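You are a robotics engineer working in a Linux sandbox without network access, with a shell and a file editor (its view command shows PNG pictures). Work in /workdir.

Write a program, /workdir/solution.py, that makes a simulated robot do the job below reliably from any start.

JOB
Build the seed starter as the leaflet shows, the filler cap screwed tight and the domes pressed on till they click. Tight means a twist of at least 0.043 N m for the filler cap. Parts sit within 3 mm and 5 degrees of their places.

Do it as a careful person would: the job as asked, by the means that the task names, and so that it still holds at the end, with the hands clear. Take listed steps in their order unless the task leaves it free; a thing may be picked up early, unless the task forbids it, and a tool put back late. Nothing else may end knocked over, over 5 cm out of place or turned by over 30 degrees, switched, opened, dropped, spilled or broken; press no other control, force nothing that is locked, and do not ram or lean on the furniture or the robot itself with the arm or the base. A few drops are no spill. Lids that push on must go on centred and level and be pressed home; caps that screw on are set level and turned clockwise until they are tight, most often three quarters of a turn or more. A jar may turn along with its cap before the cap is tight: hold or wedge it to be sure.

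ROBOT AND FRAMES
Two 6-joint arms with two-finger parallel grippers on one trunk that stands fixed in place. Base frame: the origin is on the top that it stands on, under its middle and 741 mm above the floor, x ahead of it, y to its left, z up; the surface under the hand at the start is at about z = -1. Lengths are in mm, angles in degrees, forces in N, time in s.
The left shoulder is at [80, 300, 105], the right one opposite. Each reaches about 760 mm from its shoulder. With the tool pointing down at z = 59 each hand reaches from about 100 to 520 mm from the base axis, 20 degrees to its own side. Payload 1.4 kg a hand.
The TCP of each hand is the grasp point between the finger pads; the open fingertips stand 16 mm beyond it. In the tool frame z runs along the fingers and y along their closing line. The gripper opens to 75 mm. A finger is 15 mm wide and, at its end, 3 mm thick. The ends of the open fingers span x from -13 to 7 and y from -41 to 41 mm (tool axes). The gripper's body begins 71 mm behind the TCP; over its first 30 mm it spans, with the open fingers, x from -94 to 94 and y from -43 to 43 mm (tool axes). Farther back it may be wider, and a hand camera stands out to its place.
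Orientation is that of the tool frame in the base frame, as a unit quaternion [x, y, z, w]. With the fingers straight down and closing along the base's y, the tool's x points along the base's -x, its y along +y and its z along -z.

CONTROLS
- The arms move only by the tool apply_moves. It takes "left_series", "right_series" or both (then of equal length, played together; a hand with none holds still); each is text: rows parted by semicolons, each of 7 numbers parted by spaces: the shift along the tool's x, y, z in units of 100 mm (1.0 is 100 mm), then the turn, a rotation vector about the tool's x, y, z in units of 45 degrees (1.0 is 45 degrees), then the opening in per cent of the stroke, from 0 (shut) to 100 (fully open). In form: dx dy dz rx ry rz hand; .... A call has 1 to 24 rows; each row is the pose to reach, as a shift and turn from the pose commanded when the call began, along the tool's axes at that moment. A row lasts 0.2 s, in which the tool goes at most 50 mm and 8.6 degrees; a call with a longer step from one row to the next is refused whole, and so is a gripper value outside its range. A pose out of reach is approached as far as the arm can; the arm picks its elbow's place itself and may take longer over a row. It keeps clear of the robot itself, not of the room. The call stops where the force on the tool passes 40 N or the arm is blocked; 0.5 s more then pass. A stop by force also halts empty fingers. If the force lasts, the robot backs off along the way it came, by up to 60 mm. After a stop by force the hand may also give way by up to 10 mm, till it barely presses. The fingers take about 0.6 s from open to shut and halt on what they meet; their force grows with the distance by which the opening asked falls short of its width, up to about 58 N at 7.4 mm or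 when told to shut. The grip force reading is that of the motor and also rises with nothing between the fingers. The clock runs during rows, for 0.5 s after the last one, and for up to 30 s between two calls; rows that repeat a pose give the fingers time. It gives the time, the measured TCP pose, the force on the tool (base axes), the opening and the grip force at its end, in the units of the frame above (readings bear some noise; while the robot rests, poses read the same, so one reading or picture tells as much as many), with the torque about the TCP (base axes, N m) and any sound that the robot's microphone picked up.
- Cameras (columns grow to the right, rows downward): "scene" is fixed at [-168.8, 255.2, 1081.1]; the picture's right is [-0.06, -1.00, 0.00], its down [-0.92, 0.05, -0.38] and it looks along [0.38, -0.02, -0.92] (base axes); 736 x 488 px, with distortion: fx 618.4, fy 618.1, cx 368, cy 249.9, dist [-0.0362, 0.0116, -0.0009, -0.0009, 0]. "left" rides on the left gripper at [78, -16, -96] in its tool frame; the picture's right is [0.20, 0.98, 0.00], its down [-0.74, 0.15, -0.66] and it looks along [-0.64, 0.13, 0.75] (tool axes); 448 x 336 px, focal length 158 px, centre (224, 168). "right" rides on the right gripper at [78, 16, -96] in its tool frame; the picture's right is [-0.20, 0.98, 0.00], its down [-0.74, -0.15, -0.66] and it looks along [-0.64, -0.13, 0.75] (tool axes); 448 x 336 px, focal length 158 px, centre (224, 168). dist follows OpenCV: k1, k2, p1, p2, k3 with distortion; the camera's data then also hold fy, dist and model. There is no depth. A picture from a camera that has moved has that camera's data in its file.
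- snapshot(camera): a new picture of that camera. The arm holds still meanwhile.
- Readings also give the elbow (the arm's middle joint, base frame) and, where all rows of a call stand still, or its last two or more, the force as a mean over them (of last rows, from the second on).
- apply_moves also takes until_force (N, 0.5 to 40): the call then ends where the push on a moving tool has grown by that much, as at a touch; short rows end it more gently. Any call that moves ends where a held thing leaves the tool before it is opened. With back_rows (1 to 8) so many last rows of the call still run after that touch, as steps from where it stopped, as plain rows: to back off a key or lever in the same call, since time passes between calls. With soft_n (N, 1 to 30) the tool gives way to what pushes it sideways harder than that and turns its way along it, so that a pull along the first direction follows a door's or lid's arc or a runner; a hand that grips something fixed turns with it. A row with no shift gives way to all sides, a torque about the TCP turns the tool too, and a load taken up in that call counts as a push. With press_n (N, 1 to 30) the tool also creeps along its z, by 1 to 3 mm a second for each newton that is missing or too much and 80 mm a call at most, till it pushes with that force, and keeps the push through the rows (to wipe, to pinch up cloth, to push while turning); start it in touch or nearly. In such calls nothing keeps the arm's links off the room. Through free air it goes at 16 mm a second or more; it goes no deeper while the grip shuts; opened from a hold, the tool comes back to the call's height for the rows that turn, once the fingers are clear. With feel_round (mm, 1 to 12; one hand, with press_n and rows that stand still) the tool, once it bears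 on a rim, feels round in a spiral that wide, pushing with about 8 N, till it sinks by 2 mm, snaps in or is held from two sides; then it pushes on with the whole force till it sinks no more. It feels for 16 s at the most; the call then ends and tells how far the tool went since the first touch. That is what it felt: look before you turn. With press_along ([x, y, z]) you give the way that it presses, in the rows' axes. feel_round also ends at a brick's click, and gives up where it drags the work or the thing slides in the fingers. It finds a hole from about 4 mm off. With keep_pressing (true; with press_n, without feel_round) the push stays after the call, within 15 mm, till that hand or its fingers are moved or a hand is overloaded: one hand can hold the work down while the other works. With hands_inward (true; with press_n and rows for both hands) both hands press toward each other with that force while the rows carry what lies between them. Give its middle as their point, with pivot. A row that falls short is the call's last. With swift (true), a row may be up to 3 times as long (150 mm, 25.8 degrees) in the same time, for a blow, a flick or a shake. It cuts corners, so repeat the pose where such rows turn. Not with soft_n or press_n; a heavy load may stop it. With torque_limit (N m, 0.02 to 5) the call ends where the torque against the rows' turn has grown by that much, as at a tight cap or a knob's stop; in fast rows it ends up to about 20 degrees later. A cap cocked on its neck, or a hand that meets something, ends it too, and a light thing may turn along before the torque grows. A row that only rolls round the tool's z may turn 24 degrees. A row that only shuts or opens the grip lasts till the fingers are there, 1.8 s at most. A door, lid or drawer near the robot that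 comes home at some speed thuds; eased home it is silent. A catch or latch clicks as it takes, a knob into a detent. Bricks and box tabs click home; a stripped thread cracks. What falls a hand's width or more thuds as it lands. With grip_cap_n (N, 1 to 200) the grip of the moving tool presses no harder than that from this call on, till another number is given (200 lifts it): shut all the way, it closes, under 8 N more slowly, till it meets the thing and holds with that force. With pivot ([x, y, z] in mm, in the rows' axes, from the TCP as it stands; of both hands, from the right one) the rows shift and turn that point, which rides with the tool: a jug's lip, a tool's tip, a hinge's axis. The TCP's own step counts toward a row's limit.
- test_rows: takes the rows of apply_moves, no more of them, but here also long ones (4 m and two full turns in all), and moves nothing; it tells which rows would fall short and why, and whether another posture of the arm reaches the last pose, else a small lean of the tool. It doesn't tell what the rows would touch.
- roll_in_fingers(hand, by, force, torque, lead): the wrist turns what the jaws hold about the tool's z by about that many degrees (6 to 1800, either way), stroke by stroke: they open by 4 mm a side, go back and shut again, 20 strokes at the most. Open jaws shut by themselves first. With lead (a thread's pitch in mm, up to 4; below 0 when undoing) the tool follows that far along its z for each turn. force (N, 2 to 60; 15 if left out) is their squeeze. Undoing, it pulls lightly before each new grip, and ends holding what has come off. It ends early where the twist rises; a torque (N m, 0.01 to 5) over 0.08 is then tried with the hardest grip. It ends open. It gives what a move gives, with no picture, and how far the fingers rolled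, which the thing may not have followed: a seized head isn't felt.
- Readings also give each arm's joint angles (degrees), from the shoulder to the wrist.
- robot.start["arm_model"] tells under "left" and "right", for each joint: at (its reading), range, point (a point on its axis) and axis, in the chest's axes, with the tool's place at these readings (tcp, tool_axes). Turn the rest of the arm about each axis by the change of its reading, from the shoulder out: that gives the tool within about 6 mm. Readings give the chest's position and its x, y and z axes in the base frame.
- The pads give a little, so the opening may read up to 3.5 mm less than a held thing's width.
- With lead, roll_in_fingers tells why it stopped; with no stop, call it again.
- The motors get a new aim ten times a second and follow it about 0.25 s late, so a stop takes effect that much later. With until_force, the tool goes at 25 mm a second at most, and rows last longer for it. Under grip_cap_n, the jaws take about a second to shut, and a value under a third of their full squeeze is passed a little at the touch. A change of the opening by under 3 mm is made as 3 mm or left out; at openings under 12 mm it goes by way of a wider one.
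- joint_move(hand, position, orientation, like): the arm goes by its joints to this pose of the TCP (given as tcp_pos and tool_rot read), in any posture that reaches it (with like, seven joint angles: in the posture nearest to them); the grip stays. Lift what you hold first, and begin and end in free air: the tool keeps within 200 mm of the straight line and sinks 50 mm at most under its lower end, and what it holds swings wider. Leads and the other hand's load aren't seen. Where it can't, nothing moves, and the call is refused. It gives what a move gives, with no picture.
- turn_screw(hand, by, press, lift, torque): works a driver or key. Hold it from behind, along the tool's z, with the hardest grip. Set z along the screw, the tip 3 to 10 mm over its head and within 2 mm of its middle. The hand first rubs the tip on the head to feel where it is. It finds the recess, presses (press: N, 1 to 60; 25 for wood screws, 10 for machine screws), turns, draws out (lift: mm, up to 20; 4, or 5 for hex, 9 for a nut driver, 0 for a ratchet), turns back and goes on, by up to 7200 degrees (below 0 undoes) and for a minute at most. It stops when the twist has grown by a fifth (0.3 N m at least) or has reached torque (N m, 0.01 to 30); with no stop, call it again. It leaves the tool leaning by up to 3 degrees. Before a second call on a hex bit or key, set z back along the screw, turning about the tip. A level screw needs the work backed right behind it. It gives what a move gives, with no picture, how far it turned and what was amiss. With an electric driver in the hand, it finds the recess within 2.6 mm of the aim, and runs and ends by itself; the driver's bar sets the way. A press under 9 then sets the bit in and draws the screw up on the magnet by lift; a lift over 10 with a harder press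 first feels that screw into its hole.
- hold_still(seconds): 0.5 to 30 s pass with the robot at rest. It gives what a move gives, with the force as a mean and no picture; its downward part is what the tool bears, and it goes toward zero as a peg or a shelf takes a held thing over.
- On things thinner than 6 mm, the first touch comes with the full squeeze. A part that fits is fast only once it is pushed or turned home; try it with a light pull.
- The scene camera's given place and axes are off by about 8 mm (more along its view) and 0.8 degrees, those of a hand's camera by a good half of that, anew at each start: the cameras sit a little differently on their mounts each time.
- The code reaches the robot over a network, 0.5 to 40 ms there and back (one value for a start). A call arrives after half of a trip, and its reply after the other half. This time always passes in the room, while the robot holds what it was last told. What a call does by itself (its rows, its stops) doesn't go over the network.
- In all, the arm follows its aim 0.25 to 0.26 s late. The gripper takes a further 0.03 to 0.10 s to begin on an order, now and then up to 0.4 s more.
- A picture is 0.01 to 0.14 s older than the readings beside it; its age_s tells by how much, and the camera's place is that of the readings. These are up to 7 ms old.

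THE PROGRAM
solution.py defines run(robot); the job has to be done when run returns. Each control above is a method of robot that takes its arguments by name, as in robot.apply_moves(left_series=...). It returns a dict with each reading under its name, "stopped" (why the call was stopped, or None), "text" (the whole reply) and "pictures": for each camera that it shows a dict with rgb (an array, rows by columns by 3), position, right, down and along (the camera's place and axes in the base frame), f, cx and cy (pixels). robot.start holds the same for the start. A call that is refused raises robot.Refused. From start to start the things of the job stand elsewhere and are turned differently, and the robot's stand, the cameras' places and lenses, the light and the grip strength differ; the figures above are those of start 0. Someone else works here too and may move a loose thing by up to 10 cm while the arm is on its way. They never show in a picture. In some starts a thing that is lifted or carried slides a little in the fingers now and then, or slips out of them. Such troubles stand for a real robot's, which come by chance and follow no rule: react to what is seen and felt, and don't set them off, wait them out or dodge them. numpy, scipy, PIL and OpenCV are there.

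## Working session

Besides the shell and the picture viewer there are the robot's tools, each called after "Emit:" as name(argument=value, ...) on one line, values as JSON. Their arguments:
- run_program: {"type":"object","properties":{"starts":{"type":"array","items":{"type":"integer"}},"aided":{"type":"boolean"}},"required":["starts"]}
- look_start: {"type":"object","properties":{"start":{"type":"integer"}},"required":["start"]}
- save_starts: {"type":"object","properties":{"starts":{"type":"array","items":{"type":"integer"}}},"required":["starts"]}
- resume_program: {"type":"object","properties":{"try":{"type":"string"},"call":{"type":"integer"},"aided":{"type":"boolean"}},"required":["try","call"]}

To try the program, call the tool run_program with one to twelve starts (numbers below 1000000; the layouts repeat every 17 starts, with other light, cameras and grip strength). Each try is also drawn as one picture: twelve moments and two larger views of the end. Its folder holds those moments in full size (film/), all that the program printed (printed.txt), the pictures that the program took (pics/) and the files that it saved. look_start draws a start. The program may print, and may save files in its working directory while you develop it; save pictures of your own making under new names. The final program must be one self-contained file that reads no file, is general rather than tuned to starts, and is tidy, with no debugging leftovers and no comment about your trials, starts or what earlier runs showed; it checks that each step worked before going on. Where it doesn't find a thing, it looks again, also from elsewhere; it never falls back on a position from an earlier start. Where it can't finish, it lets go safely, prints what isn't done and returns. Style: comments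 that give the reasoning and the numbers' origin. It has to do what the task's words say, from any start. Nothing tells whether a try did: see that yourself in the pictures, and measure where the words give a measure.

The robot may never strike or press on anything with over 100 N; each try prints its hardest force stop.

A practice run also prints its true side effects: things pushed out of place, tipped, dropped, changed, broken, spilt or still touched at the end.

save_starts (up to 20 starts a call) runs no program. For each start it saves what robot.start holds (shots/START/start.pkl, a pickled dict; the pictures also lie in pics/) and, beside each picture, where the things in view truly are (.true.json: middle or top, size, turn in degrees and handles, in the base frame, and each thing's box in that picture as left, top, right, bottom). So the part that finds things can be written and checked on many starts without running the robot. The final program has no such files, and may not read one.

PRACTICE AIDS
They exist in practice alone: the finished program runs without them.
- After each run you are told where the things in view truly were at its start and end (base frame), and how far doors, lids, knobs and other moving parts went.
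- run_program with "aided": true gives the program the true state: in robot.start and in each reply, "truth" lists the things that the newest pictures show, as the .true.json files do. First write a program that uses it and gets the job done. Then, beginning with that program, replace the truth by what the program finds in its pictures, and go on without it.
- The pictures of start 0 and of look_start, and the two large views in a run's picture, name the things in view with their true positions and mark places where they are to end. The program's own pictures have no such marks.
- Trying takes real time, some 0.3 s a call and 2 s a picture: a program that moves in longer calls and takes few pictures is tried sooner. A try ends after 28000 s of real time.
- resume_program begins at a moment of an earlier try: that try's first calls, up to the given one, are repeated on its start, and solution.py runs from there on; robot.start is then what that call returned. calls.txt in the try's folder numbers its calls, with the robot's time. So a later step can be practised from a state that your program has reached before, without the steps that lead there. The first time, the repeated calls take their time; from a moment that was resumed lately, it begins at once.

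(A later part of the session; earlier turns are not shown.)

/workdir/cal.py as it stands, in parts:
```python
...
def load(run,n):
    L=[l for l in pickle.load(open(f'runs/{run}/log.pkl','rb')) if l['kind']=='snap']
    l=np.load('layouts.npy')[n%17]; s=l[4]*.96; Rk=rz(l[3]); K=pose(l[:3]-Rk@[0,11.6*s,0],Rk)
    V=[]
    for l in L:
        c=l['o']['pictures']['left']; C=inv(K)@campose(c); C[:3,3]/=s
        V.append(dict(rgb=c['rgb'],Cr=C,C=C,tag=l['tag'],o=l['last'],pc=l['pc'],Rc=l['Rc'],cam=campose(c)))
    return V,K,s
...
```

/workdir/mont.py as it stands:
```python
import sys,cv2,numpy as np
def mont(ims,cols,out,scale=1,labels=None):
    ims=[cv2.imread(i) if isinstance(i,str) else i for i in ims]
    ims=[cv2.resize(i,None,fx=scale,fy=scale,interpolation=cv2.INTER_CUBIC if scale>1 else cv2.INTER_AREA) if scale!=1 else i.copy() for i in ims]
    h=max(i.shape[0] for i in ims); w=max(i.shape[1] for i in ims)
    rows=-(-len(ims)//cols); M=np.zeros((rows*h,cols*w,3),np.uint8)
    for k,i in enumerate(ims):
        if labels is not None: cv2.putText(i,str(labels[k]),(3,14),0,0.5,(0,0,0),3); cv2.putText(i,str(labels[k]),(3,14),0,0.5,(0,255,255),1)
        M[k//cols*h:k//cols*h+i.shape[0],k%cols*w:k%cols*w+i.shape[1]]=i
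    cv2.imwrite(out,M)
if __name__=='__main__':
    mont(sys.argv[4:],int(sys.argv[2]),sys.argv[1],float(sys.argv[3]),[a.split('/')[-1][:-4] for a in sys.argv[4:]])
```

Emit:
run_program(starts=[0,1,3,4,5,6,8,13], aided=true)

```text
start 0: the program ran to its end; ended at 11 s after 9 calls; force stops 0; side effects: none; picture: runs/010_start0/film.png
truly, at the start (base frame, mm): mini pump middle [218.0, 509.0, 38.0], turned -94.0 degrees; pod deck middle [216.0, 327.0, 23.0], turned -94.0 degrees; yellow pod basket middle [192.0, 152.0, 36.0], turned -94.0 degrees; peat pellet middle [282.0, 145.0, 35.0], turned -94.0 degrees; purple pod basket middle [187.0, 89.0, 36.0], turned -94.0 degrees; peat pellet middle [278.0, 82.0, 35.0], turned -94.0 degrees; orange pod basket middle [183.0, 26.0, 36.0], turned -94.0 degrees; peat pellet middle [273.0, 20.0, 35.0], turned -94.0 degrees; lamp mast middle [409.0, 495.0, 103.0], turned -94.0 degrees; lamp head middle [320.0, 591.0, 21.0], turned 176.0 degrees; filler cap middle [304.0, 503.0, 15.0], turned -94.0 degrees; pod dome middle [373.0, 139.0, 22.0], turned -94.0 degrees; pod dome middle [368.0, 76.0, 22.0], turned -94.0 degrees; pod dome middle [363.0, 13.0, 22.0], turned -94.0 degrees; planter tank middle [364.0, 316.0, 43.0], turned -94.0 degrees; guest tray leaflet middle [527.0, -247.0, 132.0], turned -94.0 degrees
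truly, at the end (base frame, mm): mini pump middle [218.0, 509.0, 38.0], turned -94.0 degrees; pod deck middle [216.0, 327.0, 23.0], turned -94.0 degrees; yellow pod basket middle [192.0, 152.0, 36.0], turned -94.0 degrees; peat pellet middle [282.0, 145.0, 35.0], turned -94.0 degrees; purple pod basket middle [187.0, 89.0, 36.0], turned -94.0 degrees; peat pellet middle [278.0, 82.0, 35.0], turned -94.0 degrees; orange pod basket middle [183.0, 26.0, 36.0], turned -94.0 degrees; peat pellet middle [273.0, 20.0, 35.0], turned -94.0 degrees; lamp mast middle [409.0, 495.0, 103.0], turned -94.0 degrees; lamp head middle [320.0, 591.0, 21.0], turned 176.0 degrees; filler cap middle [304.0, 503.0, 15.0], turned -94.0 degrees; pod dome middle [373.0, 139.0, 22.0], turned -94.0 degrees; pod dome middle [368.0, 76.0, 22.0], turned -94.0 degrees; pod dome middle [363.0, 13.0, 22.0], turned -94.0 degrees; guest tray leaflet middle [527.0, -247.0, 132.0], turned -94.0 degrees; planter tank middle [364.0, 316.0, 43.0], turned -94.0 degrees
[-10.  -7. 103.  84.  90. -10.]
[-19.  -9. 105.  84.  90.  31.]
[ -2. -11. 107.  85.  90. -52.]
[ -0. -16. 103.  73.  90.  -0.]

start 1: the program ran to its end; ended at 11 s after 9 calls; force stops 0; side effects: none; picture: runs/010_start1/film.png
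truly, at the start (base frame, mm): mini pump middle [202.0, 606.0, 39.0], turned -87.0 degrees; pod deck middle [222.0, 422.0, 23.0], turned -87.0 degrees; yellow pod basket middle [219.0, 241.0, 36.0], turned -87.0 degrees; peat pellet middle [311.0, 245.0, 36.0], turned -87.0 degrees; peat pellet middle [314.0, 181.0, 36.0], turned -87.0 degrees; orange pod basket middle [225.0, 113.0, 36.0], turned -87.0 degrees; peat pellet middle [317.0, 117.0, 36.0], turned -87.0 degrees; lamp mast middle [397.0, 615.0, 105.0], turned -87.0 degrees; lamp head middle [295.0, 702.0, 21.0], turned -177.0 degrees; filler cap middle [289.0, 610.0, 15.0], turned -87.0 degrees; pod dome middle [404.0, 250.0, 23.0], turned -87.0 degrees; pod dome middle [407.0, 185.0, 23.0], turned -87.0 degrees; pod dome middle [410.0, 121.0, 23.0], turned -87.0 degrees; planter tank middle [373.0, 429.0, 44.0], turned -87.0 degrees; potting board middle [308.0, 426.0, 24.0], turned -87.0 degrees; seed starter leaflet middle [588.0, 374.0, 132.0], turned -87.0 degrees
truly, at the end (base frame, mm): mini pump middle [202.0, 606.0, 39.0], turned -87.0 degrees; pod deck middle [222.0, 422.0, 23.0], turned -87.0 degrees; yellow pod basket middle [219.0, 241.0, 36.0], turned -87.0 degrees; peat pellet middle [311.0, 245.0, 36.0], turned -87.0 degrees; purple pod basket middle [222.0, 177.0, 36.0], turned -87.0 degrees; peat pellet middle [314.0, 181.0, 36.0], turned -87.0 degrees; orange pod basket middle [225.0, 113.0, 36.0], turned -87.0 degrees; peat pellet middle [317.0, 117.0, 36.0], turned -87.0 degrees; lamp mast middle [397.0, 615.0, 105.0], turned -87.0 degrees; lamp head middle [295.0, 702.0, 21.0], turned -177.0 degrees; filler cap middle [289.0, 610.0, 15.0], turned -87.0 degrees; pod dome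 middle [404.0, 250.0, 23.0], turned -87.0 degrees; pod dome middle [407.0, 185.0, 23.0], turned -87.0 degrees; pod dome middle [410.0, 121.0, 23.0], turned -87.0 degrees; potting board middle [308.0, 426.0, 24.0], turned -87.0 degrees; planter tank middle [373.0, 429.0, 44.0], turned -87.0 degrees
[-10.  -7. 103.  84.  90. -10.]
[-19.  -9. 105.  84.  90.  31.]
[ -2. -11. 107.  85.  90. -52.]
[ -0. -16. 103.  73.  90.  -0.]

start 3: the program ran to its end; ended at 10 s after 9 calls; force stops 0; side effects: none; picture: runs/010_start3/film.png
truly, at the start (base frame, mm): mini pump middle [167.0, 602.0, 30.0], turned -83.0 degrees; pod deck middle [200.0, 425.0, 15.0], turned -83.0 degrees; yellow pod basket middle [210.0, 249.0, 28.0], turned -83.0 degrees; peat pellet middle [300.0, 260.0, 27.0], turned -83.0 degrees; purple pod basket middle [218.0, 187.0, 28.0], turned -83.0 degrees; peat pellet middle [307.0, 198.0, 27.0], turned -83.0 degrees; peat pellet middle [315.0, 136.0, 27.0], turned -83.0 degrees; lamp mast middle [356.0, 625.0, 95.0], turned -83.0 degrees; lamp head middle [251.0, 702.0, 13.0], turned -173.0 degrees; filler cap middle [252.0, 613.0, 7.0], turned -83.0 degrees; pod dome middle [389.0, 271.0, 14.0], turned -83.0 degrees; pod dome middle [397.0, 209.0, 14.0], turned -83.0 degrees; pod dome middle [404.0, 147.0, 14.0], turned -83.0 degrees; planter tank middle [346.0, 443.0, 35.0], turned -83.0 degrees; potting board middle [283.0, 435.0, 15.0], turned -83.0 degrees; seed starter leaflet middle [557.0, 442.0, 124.0], turned -83.0 degrees
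truly, at the end (base frame, mm): mini pump middle [167.0, 602.0, 30.0], turned -83.0 degrees; pod deck middle [200.0, 425.0, 15.0], turned -83.0 degrees; yellow pod basket middle [210.0, 249.0, 28.0], turned -83.0 degrees; peat pellet middle [300.0, 260.0, 27.0], turned -83.0 degrees; purple pod basket middle [218.0, 187.0, 28.0], turned -83.0 degrees; peat pellet middle [307.0, 198.0, 27.0], turned -83.0 degrees; orange pod basket middle [225.0, 125.0, 28.0], turned -83.0 degrees; peat pellet middle [315.0, 136.0, 27.0], turned -83.0 degrees; lamp mast middle [356.0, 625.0, 95.0], turned -83.0 degrees; lamp head middle [251.0, 702.0, 13.0], turned -173.0 degrees; filler cap middle [252.0, 613.0, 7.0], turned -83.0 degrees; pod dome middle [389.0, 271.0, 14.0], turned -83.0 degrees; pod dome middle [397.0, 209.0, 14.0], turned -83.0 degrees; pod dome middle [404.0, 147.0, 14.0], turned -83.0 degrees; potting board middle [283.0, 435.0, 15.0], turned -83.0 degrees; planter tank middle [346.0, 443.0, 35.0], turned -83.0 degrees
[-10.  -7. 103.  84.  90. -10.]
[-19.  -9. 105.  84.  90.  31.]
[ -2. -11. 107.  85.  90. -52.]
[  0. -16. 103.  73.  90.   0.]

start 4: the program ran to its end; ended at 11 s after 9 calls; force stops 0; side effects: none; picture: runs/010_start4/film.png
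truly, at the start (base frame, mm): mini pump middle [256.0, 523.0, 35.0], turned -96.0 degrees; pod deck middle [247.0, 333.0, 19.0], turned -96.0 degrees; yellow pod basket middle [215.0, 152.0, 33.0], turned -96.0 degrees; peat pellet middle [309.0, 142.0, 32.0], turned -96.0 degrees; purple pod basket middle [208.0, 87.0, 33.0], turned -96.0 degrees; peat pellet middle [302.0, 76.0, 32.0], turned -96.0 degrees; orange pod basket middle [201.0, 21.0, 33.0], turned -96.0 degrees; peat pellet middle [295.0, 11.0, 32.0], turned -96.0 degrees; lamp mast middle [453.0, 501.0, 103.0], turned -96.0 degrees; lamp head middle [365.0, 604.0, 17.0], turned 174.0 degrees; filler cap middle [345.0, 513.0, 11.0], turned -96.0 degrees; pod dome middle [403.0, 131.0, 19.0], turned -96.0 degrees; pod dome middle [396.0, 66.0, 19.0], turned -96.0 degrees; pod dome middle [389.0, 1.0, 19.0], turned -96.0 degrees; planter tank middle [400.0, 317.0, 41.0], turned -96.0 degrees; potting board middle [334.0, 324.0, 20.0], turned -96.0 degrees
truly, at the end (base frame, mm): mini pump middle [256.0, 523.0, 35.0], turned -96.0 degrees; pod deck middle [247.0, 333.0, 19.0], turned -96.0 degrees; yellow pod basket middle [215.0, 152.0, 33.0], turned -96.0 degrees; peat pellet middle [309.0, 142.0, 32.0], turned -96.0 degrees; purple pod basket middle [208.0, 87.0, 33.0], turned -96.0 degrees; peat pellet middle [302.0, 76.0, 32.0], turned -96.0 degrees; orange pod basket middle [201.0, 21.0, 33.0], turned -96.0 degrees; peat pellet middle [295.0, 11.0, 32.0], turned -96.0 degrees; lamp mast middle [453.0, 501.0, 103.0], turned -96.0 degrees; lamp head middle [365.0, 604.0, 17.0], turned 174.0 degrees; filler cap middle [345.0, 513.0, 11.0], turned -96.0 degrees; pod dome middle [403.0, 131.0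, 19.0], turned -96.0 degrees; pod dome middle [396.0, 66.0, 19.0], turned -96.0 degrees; pod dome middle [389.0, 1.0, 19.0], turned -96.0 degrees; guest tray leaflet middle [541.0, -252.0, 127.0], turned -96.0 degrees; linen napkin middle [298.0, -196.0, 11.0], its own corners [[321.0, -185.0, -5.0], [327.0, -283.0, -3.0], [348.0, -280.0, 15.0], [325.0, -66.0, -5.0]], 28% lying open
[-10.  -7. 103.  84.  90. -10.]
[-19.  -9. 105.  84.  90.  31.]
[ -2. -11. 107.  84.  90. -52.]
[  0. -16. 103.  73.  90.   0.]

start 5: the program ran to its end; ended at 11 s after 9 calls; force stops 0; side effects: none; picture: runs/010_start5/film.png
truly, at the start (base frame, mm): pod deck middle [173.0, 371.0, 23.0], turned -85.0 degrees; yellow pod basket middle [177.0, 194.0, 36.0], turned -85.0 degrees; peat pellet middle [267.0, 202.0, 35.0], turned -85.0 degrees; purple pod basket middle [182.0, 131.0, 36.0], turned -85.0 degrees; peat pellet middle [273.0, 139.0, 35.0], turned -85.0 degrees; orange pod basket middle [188.0, 69.0, 36.0], turned -85.0 degrees; peat pellet middle [278.0, 76.0, 35.0], turned -85.0 degrees; lamp mast middle [337.0, 567.0, 103.0], turned -85.0 degrees; lamp head middle [234.0, 648.0, 21.0], turned -175.0 degrees; filler cap middle [232.0, 558.0, 15.0], turned -85.0 degrees; pod dome middle [358.0, 209.0, 22.0], turned -85.0 degrees; pod dome middle [363.0, 147.0, 22.0], turned -85.0 degrees; pod dome middle [368.0, 84.0, 22.0], turned -85.0 degrees; planter tank middle [321.0, 384.0, 43.0], turned -85.0 degrees; seed starter leaflet middle [521.0, 427.0, 132.0], turned -85.0 degrees; potting board middle [257.0, 378.0, 23.0], turned -85.0 degrees
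truly, at the end (base frame, mm): mini pump middle [147.0, 551.0, 38.0], turned -85.0 degrees; pod deck middle [173.0, 371.0, 23.0], turned -85.0 degrees; yellow pod basket middle [177.0, 194.0, 36.0], turned -85.0 degrees; peat pellet middle [267.0, 202.0, 35.0], turned -85.0 degrees; purple pod basket middle [182.0, 131.0, 36.0], turned -85.0 degrees; peat pellet middle [273.0, 139.0, 35.0], turned -85.0 degrees; orange pod basket middle [188.0, 69.0, 36.0], turned -85.0 degrees; peat pellet middle [278.0, 76.0, 35.0], turned -85.0 degrees; lamp mast middle [337.0, 567.0, 103.0], turned -85.0 degrees; lamp head middle [234.0, 648.0, 21.0], turned -175.0 degrees; filler cap middle [232.0, 558.0, 15.0], turned -85.0 degrees; pod dome middle [358.0, 209.0, 22.0], turned -85.0 degrees; pod dome middle [363.0, 147.0, 22.0], turned -85.0 degrees; pod dome middle [368.0, 84.0, 22.0], turned -85.0 degrees; planter tank middle [321.0, 384.0, 43.0], turned -85.0 degrees; potting board middle [257.0, 378.0, 23.0], turned -85.0 degrees
[-10.  -7. 103.  84.  90. -10.]
[-19.  -9. 105.  84.  90.  31.]
[ -2. -11. 107.  85.  90. -52.]
[  0. -16. 103.  73.  90.   0.]

start 6: the program ran to its end; ended at 11 s after 9 calls; force stops 0; side effects: none; picture: runs/010_start6/film.png
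truly, at the start (base frame, mm): mini pump middle [207.0, 524.0, 32.0], turned -91.0 degrees; pod deck middle [215.0, 346.0, 17.0], turned -91.0 degrees; yellow pod basket middle [201.0, 173.0, 30.0], turned -91.0 degrees; peat pellet middle [290.0, 172.0, 29.0], turned -91.0 degrees; purple pod basket middle [200.0, 111.0, 30.0], turned -91.0 degrees; peat pellet middle [289.0, 110.0, 29.0], turned -91.0 degrees; orange pod basket middle [199.0, 50.0, 30.0], turned -91.0 degrees; peat pellet middle [288.0, 48.0, 29.0], turned -91.0 degrees; lamp mast middle [394.0, 521.0, 96.0], turned -91.0 degrees; lamp head middle [302.0, 610.0, 15.0], turned 179.0 degrees; filler cap middle [291.0, 523.0, 9.0], turned -91.0 degrees; pod dome middle [379.0, 170.0, 17.0], turned -91.0 degrees; pod dome middle [378.0, 108.0, 17.0], turned -91.0 degrees; pod dome middle [377.0, 47.0, 17.0], turned -91.0 degrees; planter tank middle [360.0, 344.0, 37.0], turned -91.0 degrees; potting board middle [298.0, 345.0, 18.0], turned -91.0 degrees
truly, at the end (base frame, mm): mini pump middle [207.0, 524.0, 32.0], turned -91.0 degrees; pod deck middle [215.0, 346.0, 17.0], turned -91.0 degrees; yellow pod basket middle [201.0, 173.0, 30.0], turned -91.0 degrees; peat pellet middle [290.0, 172.0, 29.0], turned -91.0 degrees; purple pod basket middle [200.0, 111.0, 30.0], turned -91.0 degrees; peat pellet middle [289.0, 110.0, 29.0], turned -91.0 degrees; orange pod basket middle [199.0, 50.0, 30.0], turned -91.0 degrees; peat pellet middle [288.0, 48.0, 29.0], turned -91.0 degrees; lamp mast middle [394.0, 521.0, 96.0], turned -91.0 degrees; lamp head middle [302.0, 610.0, 15.0], turned 179.0 degrees; filler cap middle [291.0, 523.0, 9.0], turned -91.0 degrees; pod dome middle [379.0,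 170.0, 17.0], turned -91.0 degrees; pod dome middle [378.0, 108.0, 17.0], turned -91.0 degrees; pod dome middle [377.0, 47.0, 17.0], turned -91.0 degrees; planter tank middle [360.0, 344.0, 37.0], turned -91.0 degrees; guest tray leaflet middle [558.0, -209.0, 126.0], turned -91.0 degrees
[-10.  -7. 103.  84.  90. -10.]
[-19.  -9. 105.  84.  90.  31.]
[ -2. -11. 107.  85.  90. -52.]
[ -0. -16. 103.  73.  90.  -0.]

start 8: the program ran to its end; ended at 10 s after 9 calls; force stops 0; side effects: none; picture: runs/010_start8/film.png
truly, at the start (base frame, mm): pod deck middle [207.0, 332.0, 19.0], turned -94.0 degrees; yellow pod basket middle [181.0, 152.0, 32.0], turned -94.0 degrees; peat pellet middle [274.0, 144.0, 32.0], turned -94.0 degrees; purple pod basket middle [176.0, 87.0, 32.0], turned -94.0 degrees; peat pellet middle [269.0, 80.0, 32.0], turned -94.0 degrees; orange pod basket middle [171.0, 22.0, 32.0], turned -94.0 degrees; peat pellet middle [264.0, 15.0, 32.0], turned -94.0 degrees; lamp mast middle [405.0, 503.0, 102.0], turned -94.0 degrees; lamp head middle [315.0, 602.0, 17.0], turned 176.0 degrees; filler cap middle [298.0, 512.0, 11.0], turned -94.0 degrees; pod dome middle [367.0, 137.0, 19.0], turned -94.0 degrees; pod dome middle [362.0, 73.0, 19.0], turned -94.0 degrees; pod dome middle [357.0, 8.0, 19.0], turned -94.0 degrees; planter tank middle [358.0, 320.0, 40.0], turned -94.0 degrees; guest tray leaflet middle [526.0, -248.0, 127.0], turned -93.0 degrees; seed starter leaflet middle [563.0, 300.0, 127.0], turned -93.0 degrees
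truly, at the end (base frame, mm): mini pump middle [210.0, 519.0, 35.0], turned -94.0 degrees; pod deck middle [207.0, 332.0, 19.0], turned -94.0 degrees; yellow pod basket middle [181.0, 152.0, 32.0], turned -94.0 degrees; peat pellet middle [274.0, 144.0, 32.0], turned -94.0 degrees; purple pod basket middle [176.0, 87.0, 32.0], turned -94.0 degrees; peat pellet middle [269.0, 80.0, 32.0], turned -94.0 degrees; orange pod basket middle [171.0, 22.0, 32.0], turned -94.0 degrees; peat pellet middle [264.0, 15.0, 32.0], turned -94.0 degrees; lamp mast middle [405.0, 503.0, 102.0], turned -94.0 degrees; lamp head middle [315.0, 602.0, 17.0], turned 176.0 degrees; filler cap middle [298.0, 512.0, 11.0], turned -94.0 degrees; pod dome middle [367.0, 137.0, 19.0], turned -94.0 degrees; pod dome middle [362.0, 73.0, 19.0], turned -94.0 degrees; pod dome middle [357.0, 8.0, 19.0], turned -94.0 degrees; guest tray leaflet middle [526.0, -248.0, 127.0], turned -93.0 degrees; planter tank middle [358.0, 320.0, 40.0], turned -94.0 degrees
[-10.  -7. 103.  84.  90. -10.]
[-19.  -9. 105.  84.  90.  31.]
[ -2. -11. 107.  85.  90. -52.]
[  0. -16. 103.  73.  90.   0.]

start 13: the program ran to its end; ended at 10 s after 9 calls; force stops 0; side effects: none; picture: runs/010_start13/film.png
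truly, at the start (base frame, mm): mini pump middle [182.0, 589.0, 38.0], turned -87.0 degrees; pod deck middle [204.0, 402.0, 22.0], turned -87.0 degrees; yellow pod basket middle [203.0, 219.0, 36.0], turned -87.0 degrees; peat pellet middle [297.0, 225.0, 35.0], turned -87.0 degrees; peat pellet middle [300.0, 160.0, 35.0], turned -87.0 degrees; orange pod basket middle [210.0, 89.0, 36.0], turned -87.0 degrees; lamp mast middle [379.0, 600.0, 105.0], turned -87.0 degrees; lamp head middle [275.0, 686.0, 21.0], turned -177.0 degrees; filler cap middle [270.0, 594.0, 14.0], turned -87.0 degrees; pod dome middle [390.0, 230.0, 22.0], turned -87.0 degrees; pod dome middle [394.0, 165.0, 22.0], turned -87.0 degrees; pod dome middle [398.0, 100.0, 22.0], turned -87.0 degrees; planter tank middle [357.0, 411.0, 44.0], turned -87.0 degrees; potting board middle [291.0, 407.0, 23.0], turned -87.0 degrees; linen napkin middle [342.0, -112.0, 14.0], its own corners [[363.0, -96.0, -2.0], [385.0, -193.0, 1.0], [405.0, -186.0, 19.0], [347.0, 21.0, -2.0]], 28% lying open; seed starter leaflet middle [562.0, 444.0, 130.0], turned -88.0 degrees
truly, at the end (base frame, mm): mini pump middle [182.0, 589.0, 38.0], turned -87.0 degrees; pod deck middle [204.0, 402.0, 22.0], turned -87.0 degrees; yellow pod basket middle [203.0, 219.0, 36.0], turned -87.0 degrees; peat pellet middle [297.0, 225.0, 35.0], turned -87.0 degrees; purple pod basket middle [207.0, 154.0, 36.0], turned -87.0 degrees; peat pellet middle [300.0, 160.0, 35.0], turned -87.0 degrees; orange pod basket middle [210.0, 89.0, 36.0], turned -87.0 degrees; peat pellet middle [304.0, 95.0, 35.0], turned -87.0 degrees; lamp mast middle [379.0, 600.0, 105.0], turned -87.0 degrees; lamp head middle [275.0, 686.0, 21.0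], turned -177.0 degrees; filler cap middle [270.0, 594.0, 14.0], turned -87.0 degrees; pod dome middle [390.0, 230.0, 22.0], turned -87.0 degrees; pod dome middle [394.0, 165.0, 22.0], turned -87.0 degrees; pod dome middle [398.0, 100.0, 22.0], turned -87.0 degrees; potting board middle [291.0, 407.0, 23.0], turned -87.0 degrees; planter tank middle [357.0, 411.0, 44.0], turned -87.0 degrees
[-10.  -7. 103.  84.  90. -10.]
[-19.  -9. 105.  84.  90.  31.]
[ -2. -11. 107.  85.  90. -52.]
[ -0. -16. 103.  73.  90.  -0.]
```

```bash
cd /workdir; ls runs; cat > t.py <<'E'
import pickle,glob
from mont import mont
R=sorted(glob.glob('runs/01*/log.pkl')); L=[pickle.load(open(r,'rb')) for r in R]
mont([l[1][2]['pictures']['left']['rgb'][::-1,::-1,::-1][80:] for l in L]+[L[4][k][2]['pictures']['left']['rgb'][::-1,::-1,::-1][80:] for k in (2,3,4)],3,'v/a.png',1,[r[5:-8] for r in R]+[2,3,4])
E
python3 t.py
```

```text
002_start1
003_start12
004_start12
005_start2
006_start2
007_start5
008_start4
009_start4
010_start0
010_start1
010_start13
010_start3
010_start4
010_start5
010_start6
010_start8
```

View /workdir/v/a.png

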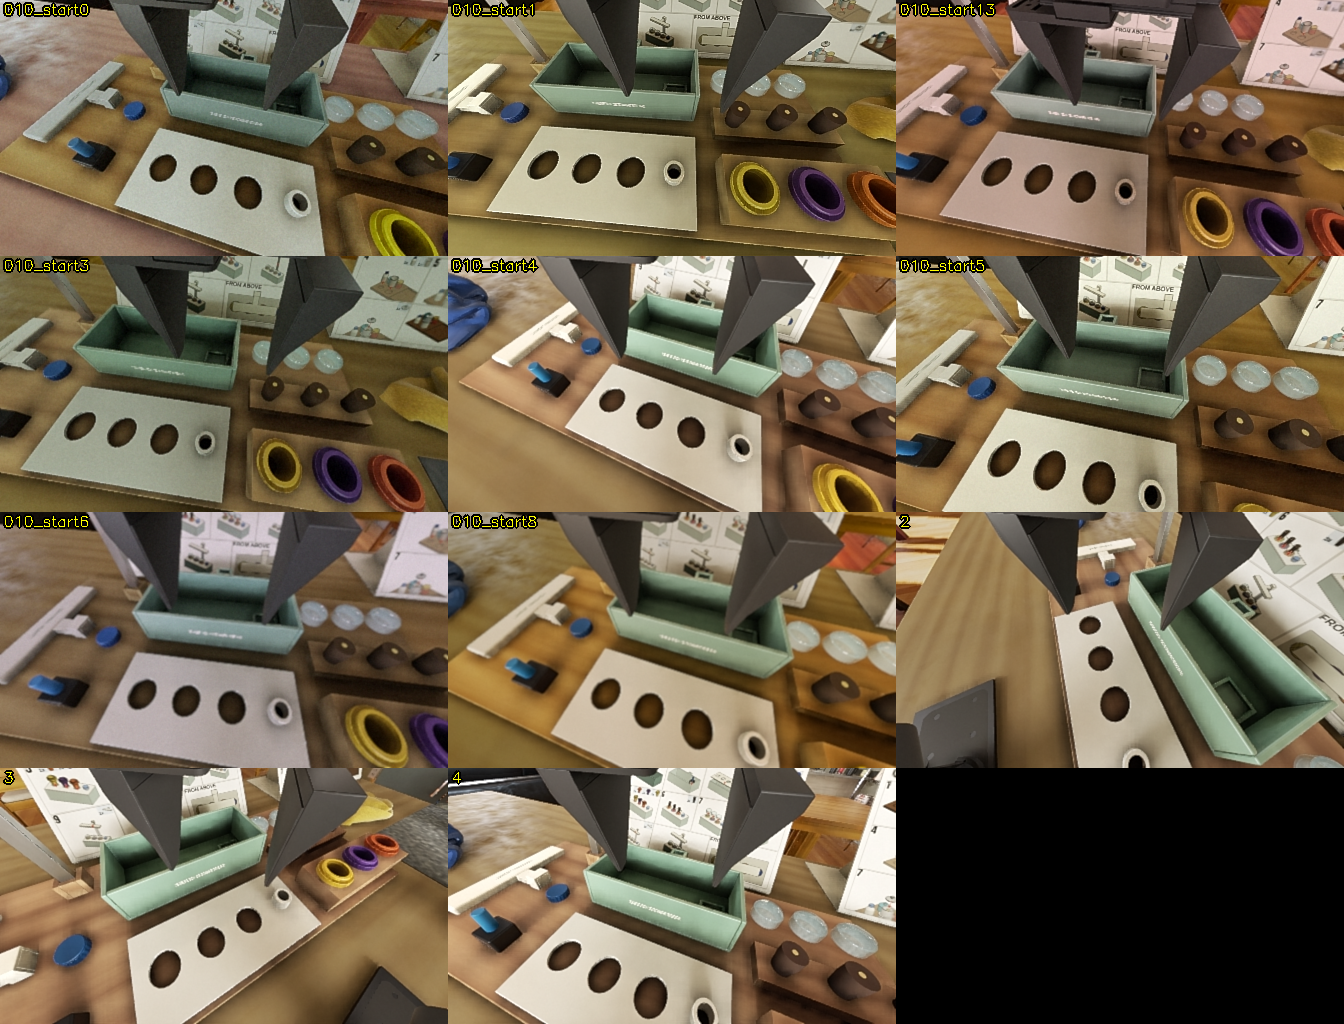

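```bash
cd /workdir && ls && wc -l src/*.py && cat src/a_geom.py src/b_kit.py
```

```text
V2.pkl
cal.py
ex
fing.py
kerr.py
kin.py
layouts.npy
mask2.npy
model.pkl
mont.py
pics
plan_views.py
plot.py
runs
shots
solution.py
src
start0
t.py
tr.py
v
  201 src/a_geom.py
  100 src/b_kit.py
  153 src/c_arm.py
  446 src/d_see.py
  900 total
import cv2
import numpy as np
from scipy.ndimage import gaussian_filter, maximum_filter1d
from scipy.spatial.transform import Rotation

# ---------------------------------------------------------------- poses
# A pose is a 4 x 4 matrix. Lengths are in mm; angles are in degrees wherever
# they are written as numbers, and in radians inside rotation vectors.

X, Y, Z = np.eye(3)


def turn(w):
    return cv2.Rodrigues(np.asarray(w, float))[0]


def rotvec(R):
    return Rotation.from_matrix(R[:3, :3]).as_rotvec()


def rx(a):
    return turn(X * np.radians(a))


def ry(a):
    return turn(Y * np.radians(a))


def rz(a):
    return turn(Z * np.radians(a))


def pose(p=(0, 0, 0), R=None):
    T = np.eye(4)
    T[:3, 3] = p
    if R is not None:
        T[:3, :3] = R
    return T


def inv(T):
    return pose(-T[:3, :3].T @ T[:3, 3], T[:3, :3].T)


def carry(T, points):
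    return np.asarray(points, float) @ T[:3, :3].T + T[:3, 3]


def nudged(T, d):
    """T shifted by d[:3] and turned about its own origin by d[3:], in the outer axes."""
    return pose(T[:3, 3] + d[:3], turn(d[3:]) @ T[:3, :3])


def offset(T, start):
    """The d for which nudged(start, d) is T."""
    return np.r_[T[:3, 3] - start[:3, 3], rotvec(T[:3, :3] @ start[:3, :3].T)]


def norm(v):
    return np.linalg.norm(v, axis=-1)


def unit(v):
    return v / np.maximum(norm(v), 1e-9)[..., None]


def yaw_of(T):
    return np.degrees(np.arctan2(T[1, 0], T[0, 0]))


def tilt_of(T):
    return np.degrees(np.arccos(np.clip(T[2, 2], -1, 1)))


def wrap(a, period=360):
    return (a + period / 2) % period - period / 2


# ---------------------------------------------------------------- solids

SPACING = 2.5  # mm between the points on an edge: two or three pixels at working distance


class Solid:
    """A profile swept round an upright axis, along circles or along rectangles.

    A ring is (radius, z) or (half length, half width, z). The rings run with
    the material on their left: out along the bottom, up the outside, in over
    the top and down the inside. Rings listed in mute make no visible edge.
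    """

    def __init__(self, centre, rings, mute=(), holes=()):
        self.centre = np.array([*centre, 0.0])
        self.round = len(rings[0]) == 2
        self.rings = np.array([(r[0], r[-2], r[-1]) for r in rings], float)
        self.holes = holes
        step = np.diff(self.rings[:, [0, 2]], axis=0)
        self.normals = unit(np.c_[step[:, 1], -step[:, 0]])
        top = self.rings.max(axis=0)
        low = self.rings[:, 2].min()
        self.box = self.centre + np.array([[-top[0], -top[1], low], top])
        edges = [self._ring(k) for k in range(len(rings)) if self.rings[k, 0] > 0 and k not in mute]
        if not self.round:
            edges += [self._corners(k) for k in range(len(step)) if abs(step[k, 1]) > SPACING]
        self.edges = np.concatenate(edges)

    @staticmethod
    def _spread(length):
        n = max(1, int(length / SPACING + 0.37))
        return (np.arange(n) + 0.5) / n

    def _ring(self, k):
        """Rows of point, tangent and the normals of the two faces that meet at ring k."""
        a, b, z = self.rings[k]
        if self.round:
            t = 2 * np.pi * self._spread(2 * np.pi * max(a, 7))
            out = np.c_[np.cos(t), np.sin(t), 0 * t]
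            points = a * out
        else:
            sides = [(X, a, b), (Y, b, a), (-X, a, b), (-Y, b, a)]
            spans = [(2 * self._spread(2 * half) - 1) * half for _, _, half in sides]
            points = np.vstack([d * far + np.outer(t, np.cross(Z, d)) for (d, far, _), t in zip(sides, spans)])
            out = np.vstack([np.tile(d, (len(t), 1)) for (d, _, _), t in zip(sides, spans)])
        faces = self.normals[[max(k - 1, 0), min(k, len(self.normals) - 1)]]
        return np.stack([points + self.centre + z * Z, np.cross(Z, out)] + [out * n[0] + Z * n[1] for n in faces], 1)

    def _corners(self, k):
        (a, b, z0), (_, _, z1) = self.rings[k:k + 2]
        side = self.normals[k, 0]
        return np.array([[self.centre + (i * a, j * b, z0 + t * (z1 - z0)), Z, i * side * X, j * side * Y]
                         for i in (-1, 1) for j in (-1, 1) for t in self._spread(abs(z1 - z0))])

    def outline(self, eye):
        """Points and tangents of the edges that face the eye, and for each the
        way out of the solid if it lies on the silhouette (else zero)."""
        P, T, N1, N2 = self.edges.transpose(1, 0, 2)
        view = unit(eye - P)
        c1, c2 = (view * N1).sum(1), (view * N2).sum(1)
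        rows = [np.stack([P, T, (N1 + N2) * (c1 * c2 < 0)[:, None]], 1)[np.maximum(c1, c2) > 0]]
        e = eye - self.centre
        for k, (nr, nz) in enumerate(self.normals if self.round else ()):
            (r0, _, z0), (r1, _, z1) = self.rings[k:k + 2]
            if nr < 0.05 or abs(graze := (nr * r0 + nz * (z0 - e[2])) / (nr * norm(e[:2]) + 1e-9)) >= 1:
                continue
            t = self._spread(np.hypot(r1 - r0, z1 - z0))[:, None]
            for a in np.arctan2(e[1], e[0]) + np.arccos(graze) * np.array([-1, 1]):
                out = np.array([np.cos(a), np.sin(a), 0])
                along = (r1 - r0) * out + (z1 - z0) * Z
                points = self.centre + r0 * out + z0 * Z + t * along
                rows.append(np.stack([points, unit(along) + 0 * t, nr * out + nz * Z + 0 * t], 1))
        return np.concatenate(rows)

    def first_hit(self, eye, rays):
        """How far along each ray (in its own lengths) the solid is first met; inf for a miss."""
        found = np.full(len(rays), np.inf)
        rays = np.where(np.abs(rays) < 1e-9, 1e-9, rays)
        slabs = (self.box[:, None] + [[[-0.1]], [[0.1]]] - eye) / rays
        near = np.maximum(slabs.min(0).max(1), 0) <= slabs.max(0).min(1)
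        if not near.any():
            return found
        e, d = eye - self.centre, rays[near]
        best = found[near]
        for r0, r1 in zip(self.rings, self.rings[1:]):
            if r0[2] == r1[2]:
                t = (r0[2] - e[2]) / d[:, 2]
                xy = e[:2] + t[:, None] * d[:, :2]
                within = [norm(xy) < r[0] if self.round else (np.abs(xy) < r[:2]).all(1) for r in (r0, r1)]
                met = within[0] != within[1]
                for x, radius in self.holes:
                    met &= norm(xy - (x, 0)) > radius
                best = np.where(met & (t > 0) & (t < best), t, best)
                continue
            if self.round:
                slope = (r1[0] - r0[0]) / (r1[2] - r0[2])
                radius = r0[0] + slope * (e[2] - r0[2])
                a = d[:, 0] ** 2 + d[:, 1] ** 2 - (slope * d[:, 2]) ** 2
                b = d[:, :2] @ e[:2] - radius * slope * d[:, 2]
                disc = b * b - a * (e[:2] @ e[:2] - radius ** 2)
                met = disc > 0
                both = [(-b + s * np.sqrt(np.abs(disc))) / a for s in (-1, 1)]
            else:
                walls = (np.array([[-r0[:2]], [r0[:2]]]) - e[:2]) / d[:, :2]
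                both = [walls.min(0).max(1), walls.max(0).min(1)]
                met = both[0] < both[1]
            for t in both:
                z = e[2] + t * d[:, 2]
                best = np.where(met & ((z - r0[2]) * (z - r1[2]) < 0) & (t > 0) & (t < best), t, best)
        found[near] = best
        return found


def block(centre, a, b, z0, z1, **more):
    return Solid(centre, [(0, 0, z0), (a, b, z0), (a, b, z1), (0, 0, z1)], **more)


def well(centre, a, b, wall, z0, z1, floor, **more):
    """An open box with the inner half sizes a and b."""
    A, B = a + wall, b + wall
    return Solid(centre, [(0, 0, z0), (A, B, z0), (A, B, z1), (a, b, z1), (a, b, floor), (0, 0, floor)], **more)


# ---------------------------------------------------------------- the kit
# The shapes were measured from hand camera pictures, for a tank 250 mm long.
# All parts share one scale, which is measured at run time. Each part's origin
# is under its middle; x runs along the tank toward the filler neck, y toward
# the mast's socket.

HOLES = (-88.0, -26.0, 36.0)  # x of the deck's pod holes
NECK_X = 94.0
SOCKET = np.array([0.0, 66.8, 73.1])  # mouth of the tank's mast socket
BAY = np.array([88.1, 0.0, 13.0])  # mouth of the tank's pump bay
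LAMP_SLEEVE = np.array([0.0, 37.7, 0.0])  # mouth of the lamp head's sleeve

SHAPES = {
    "board": [block((0, -55.2), 350.3, 150.1, -9, 0), block((251.2, -155.4), 96, 35, 0, 42.2),
              block((251.2, -60.4), 96, 25, 0, 20), well((-190.3, 45), 11.4, 7, 7.4, 0, 35.2, 0.5, mute=[4])],
    "tank": [well((0, 0), 119.5, 49.5, 5.5, 0, 75, 5, mute=[4]),
             well(BAY[:2], 18.8, 15.7, 3.9, 5, BAY[2], 5.1, mute=[1, 4]),
             well(SOCKET[:2], 10.5, 6.5, 5.1, 0, SOCKET[2], 5, mute=[4])],
    "pump": [block((0, 0), 17.3, 14.5, 0, 29.7), Solid((0, 0), [(0, 29.7), (6.4, 29.7), (6.4, 64), (0, 64)])],
    "deck": [block((0, 0), 125, 55, 7.8, 12.2, holes=[(x, 19.3) for x in HOLES]),
             Solid((NECK_X, 0), [(0, 12.2), (12.5, 12.2), (12.5, 31), (11, 32.3), (8, 32.3), (8, 12.2)],
                   mute=[3, 5])]
            + [Solid((x, 0), [(20, 12.2), (19.3, 12.2), (19.3, 7.8), (20, 7.8)], mute=[0, 3]) for x in HOLES],
    "cap": [Solid((0, 0), [(0, 0), (17.1, 0), (17.1, 15), (0, 15)])],
    "basket": [Solid((0, 0), [(0, 0), (12, 0), (18, 40.2), (24.8, 40.2), (24.8, 43), (21, 43), (21, 54), (20, 55),
                              (15.8, 55), (10, 3), (0, 3)], mute=[7, 9])],
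    "pellet": [Solid((0, 0), [(0, 0), (10.5, 0), (14.3, 58.2), (3, 58.2), (0, 58.2)])],
    "dome": [Solid((0, 0), [(0, 0), (24.4, 0), (24.4, 19.9), (20.8, 26.4), (12.1, 30.3), (0, 31)])],
    "mast": [block((0, 0), 9.7, 5.6, 0, 200)],
    "lamp": [block((0, -29.6), 100, 19.3, 0, 14.2), block((0, 8.5), 12.1, 20.8, 2, 13.9),
             block(LAMP_SLEEVE[:2], 14.3, 10.4, 0, 28)],
}

# Name, shape, rough colour (red, green, blue) and the spot (x, y, z, turn) at
# which the kit is laid out on its board. A spot only says where to look
# first: no part is touched before it has been seen.
PACKING = [
    ("tank", "tank", (105, 130, 108), (0, 0, 0, 0)),
    ("pump", "pump", (50, 90, 150), (-190.3, -155.2, 0, 0)),
    ("deck", "deck", (200, 190, 170), (0, -143.5, 0, 0)),
    ("cap", "cap", (35, 60, 110), (-190.3, -65.2, 0, 0)),
    ("yellow basket", "basket", (160, 135, 30), (185, -155.6, 2, 0)),
    ("purple basket", "basket", (80, 40, 95), (251, -155.6, 2, 0)),
    ("orange basket", "basket", (180, 80, 25), (317, -155.6, 2, 0)),
    ("mast", "mast", (150, 140, 135), (-190.3, 45, 0, 0)),
    ("lamp", "lamp", (200, 190, 170), (-283.3, -54.9, 0, -90)),
]
PACKING += [(f"pellet {i + 1}", "pellet", (70, 48, 32), (185 + 66 * i, -60.5, 0, 0)) for i in range(3)]
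PACKING += [(f"dome {i + 1}", "dome", (160, 165, 155), (185 + 66 * i, 34.7, 0, 0)) for i in range(3)]

# The turn after which a part looks the same again; 0 for the round ones.
SYMMETRY = {"board": 360, "tank": 360, "pump": 180, "deck": 360, "mast": 180, "lamp": 360,
            "cap": 0, "basket": 0, "pellet": 0, "dome": 0}

# ---------------------------------------------------------------- the hand

STROKE = 75.0
# The hand camera's rated place on the tool; its true place is found at run time.
MOUNT = pose((78.6, -16.2, -97.3), Rotation.from_matrix(
    [[0.2028, -0.7387, -0.6428], [0.9792, 0.1530, 0.1331], [0.0, -0.6565, 0.7543]]).as_matrix())
# A finger's corners as tool x, distance outward from its pad, tool z, measured
# from pictures at several openings: back root, back of the tip, front of the
# tip (inside, outside), knee, outer root, inner root.
FINGER = np.array([[-69.25, 3.24, -58.08], [-9.67, 0, 10.72], [5.75, -0.11, 16.31], [5.75, 3.08, 16.31],
                   [7.57, 7.29, -13.36], [6.21, 24.16, -50.93], [7.82, 3.18, -59.03]])
# Its cross-sections from the tip back: z at the front and back, x at the front and back, inner and outer face.
FINGER_SECTIONS = [(16.3, 10.7, 5.8, -9.7, 0, 3.1), (-13.4, -13.4, 7.6, -30.5, 1.2, 7.3),
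                   (-51, -51, 8, -63, 2.9, 24.2), (-70, -70, 8, -75, 3.3, 25.5)]


def finger_hulls(gap):
    """Corners of the convex pieces of both fingers, in tool axes."""
    cuts = [np.array([(x, gap / 2 + y, z) for x, z in ((xf, zf), (xb, zb)) for y in (y0, y1)])
            for zf, zb, xf, xb, y0, y1 in FINGER_SECTIONS]
    return [np.vstack(pair) * (1, side, 1) for pair in zip(cuts, cuts[1:]) for side in (-1, 1)]


def finger_outline(gap):
    """Points and tangents on the fingers' silhouettes, in tool axes."""
    rows = []
    for side in (-1, 1):
        corners = (FINGER + (0, gap / 2, 0)) * (1, side, 1)
        sees_pad = gap > (15 if side > 0 else 40)
        edges = [(2, 3, 0, 2), (3, 4, 0, 10), (4, 5, 0, 20)]
        edges += [(0, 1, 0.25, 26), (1, 2, 0, 3)] if sees_pad else [(6, 2, 0.2, 20)] if 5 < gap < 25 else []
        for a, b, begin, n in edges:
            t = begin + (1 - begin) * (np.arange(n)[:, None] + 0.5) / n
            along = corners[b] - corners[a]
            rows.append(np.stack([corners[a] + t * along, unit(along) + 0 * t, 0 * t * along], 1))
    return np.concatenate(rows)


def lattice(low, high, step):
    """Points all over the surface of a box."""
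    counts = np.maximum(2, np.ceil((np.array(high) - low) / step).astype(int) + 1)
    index = np.indices(counts).reshape(3, -1).T
    index = index[((index == 0) | (index == counts - 1)).any(1)]
    return low + index / (counts - 1) * (np.array(high) - low)
```

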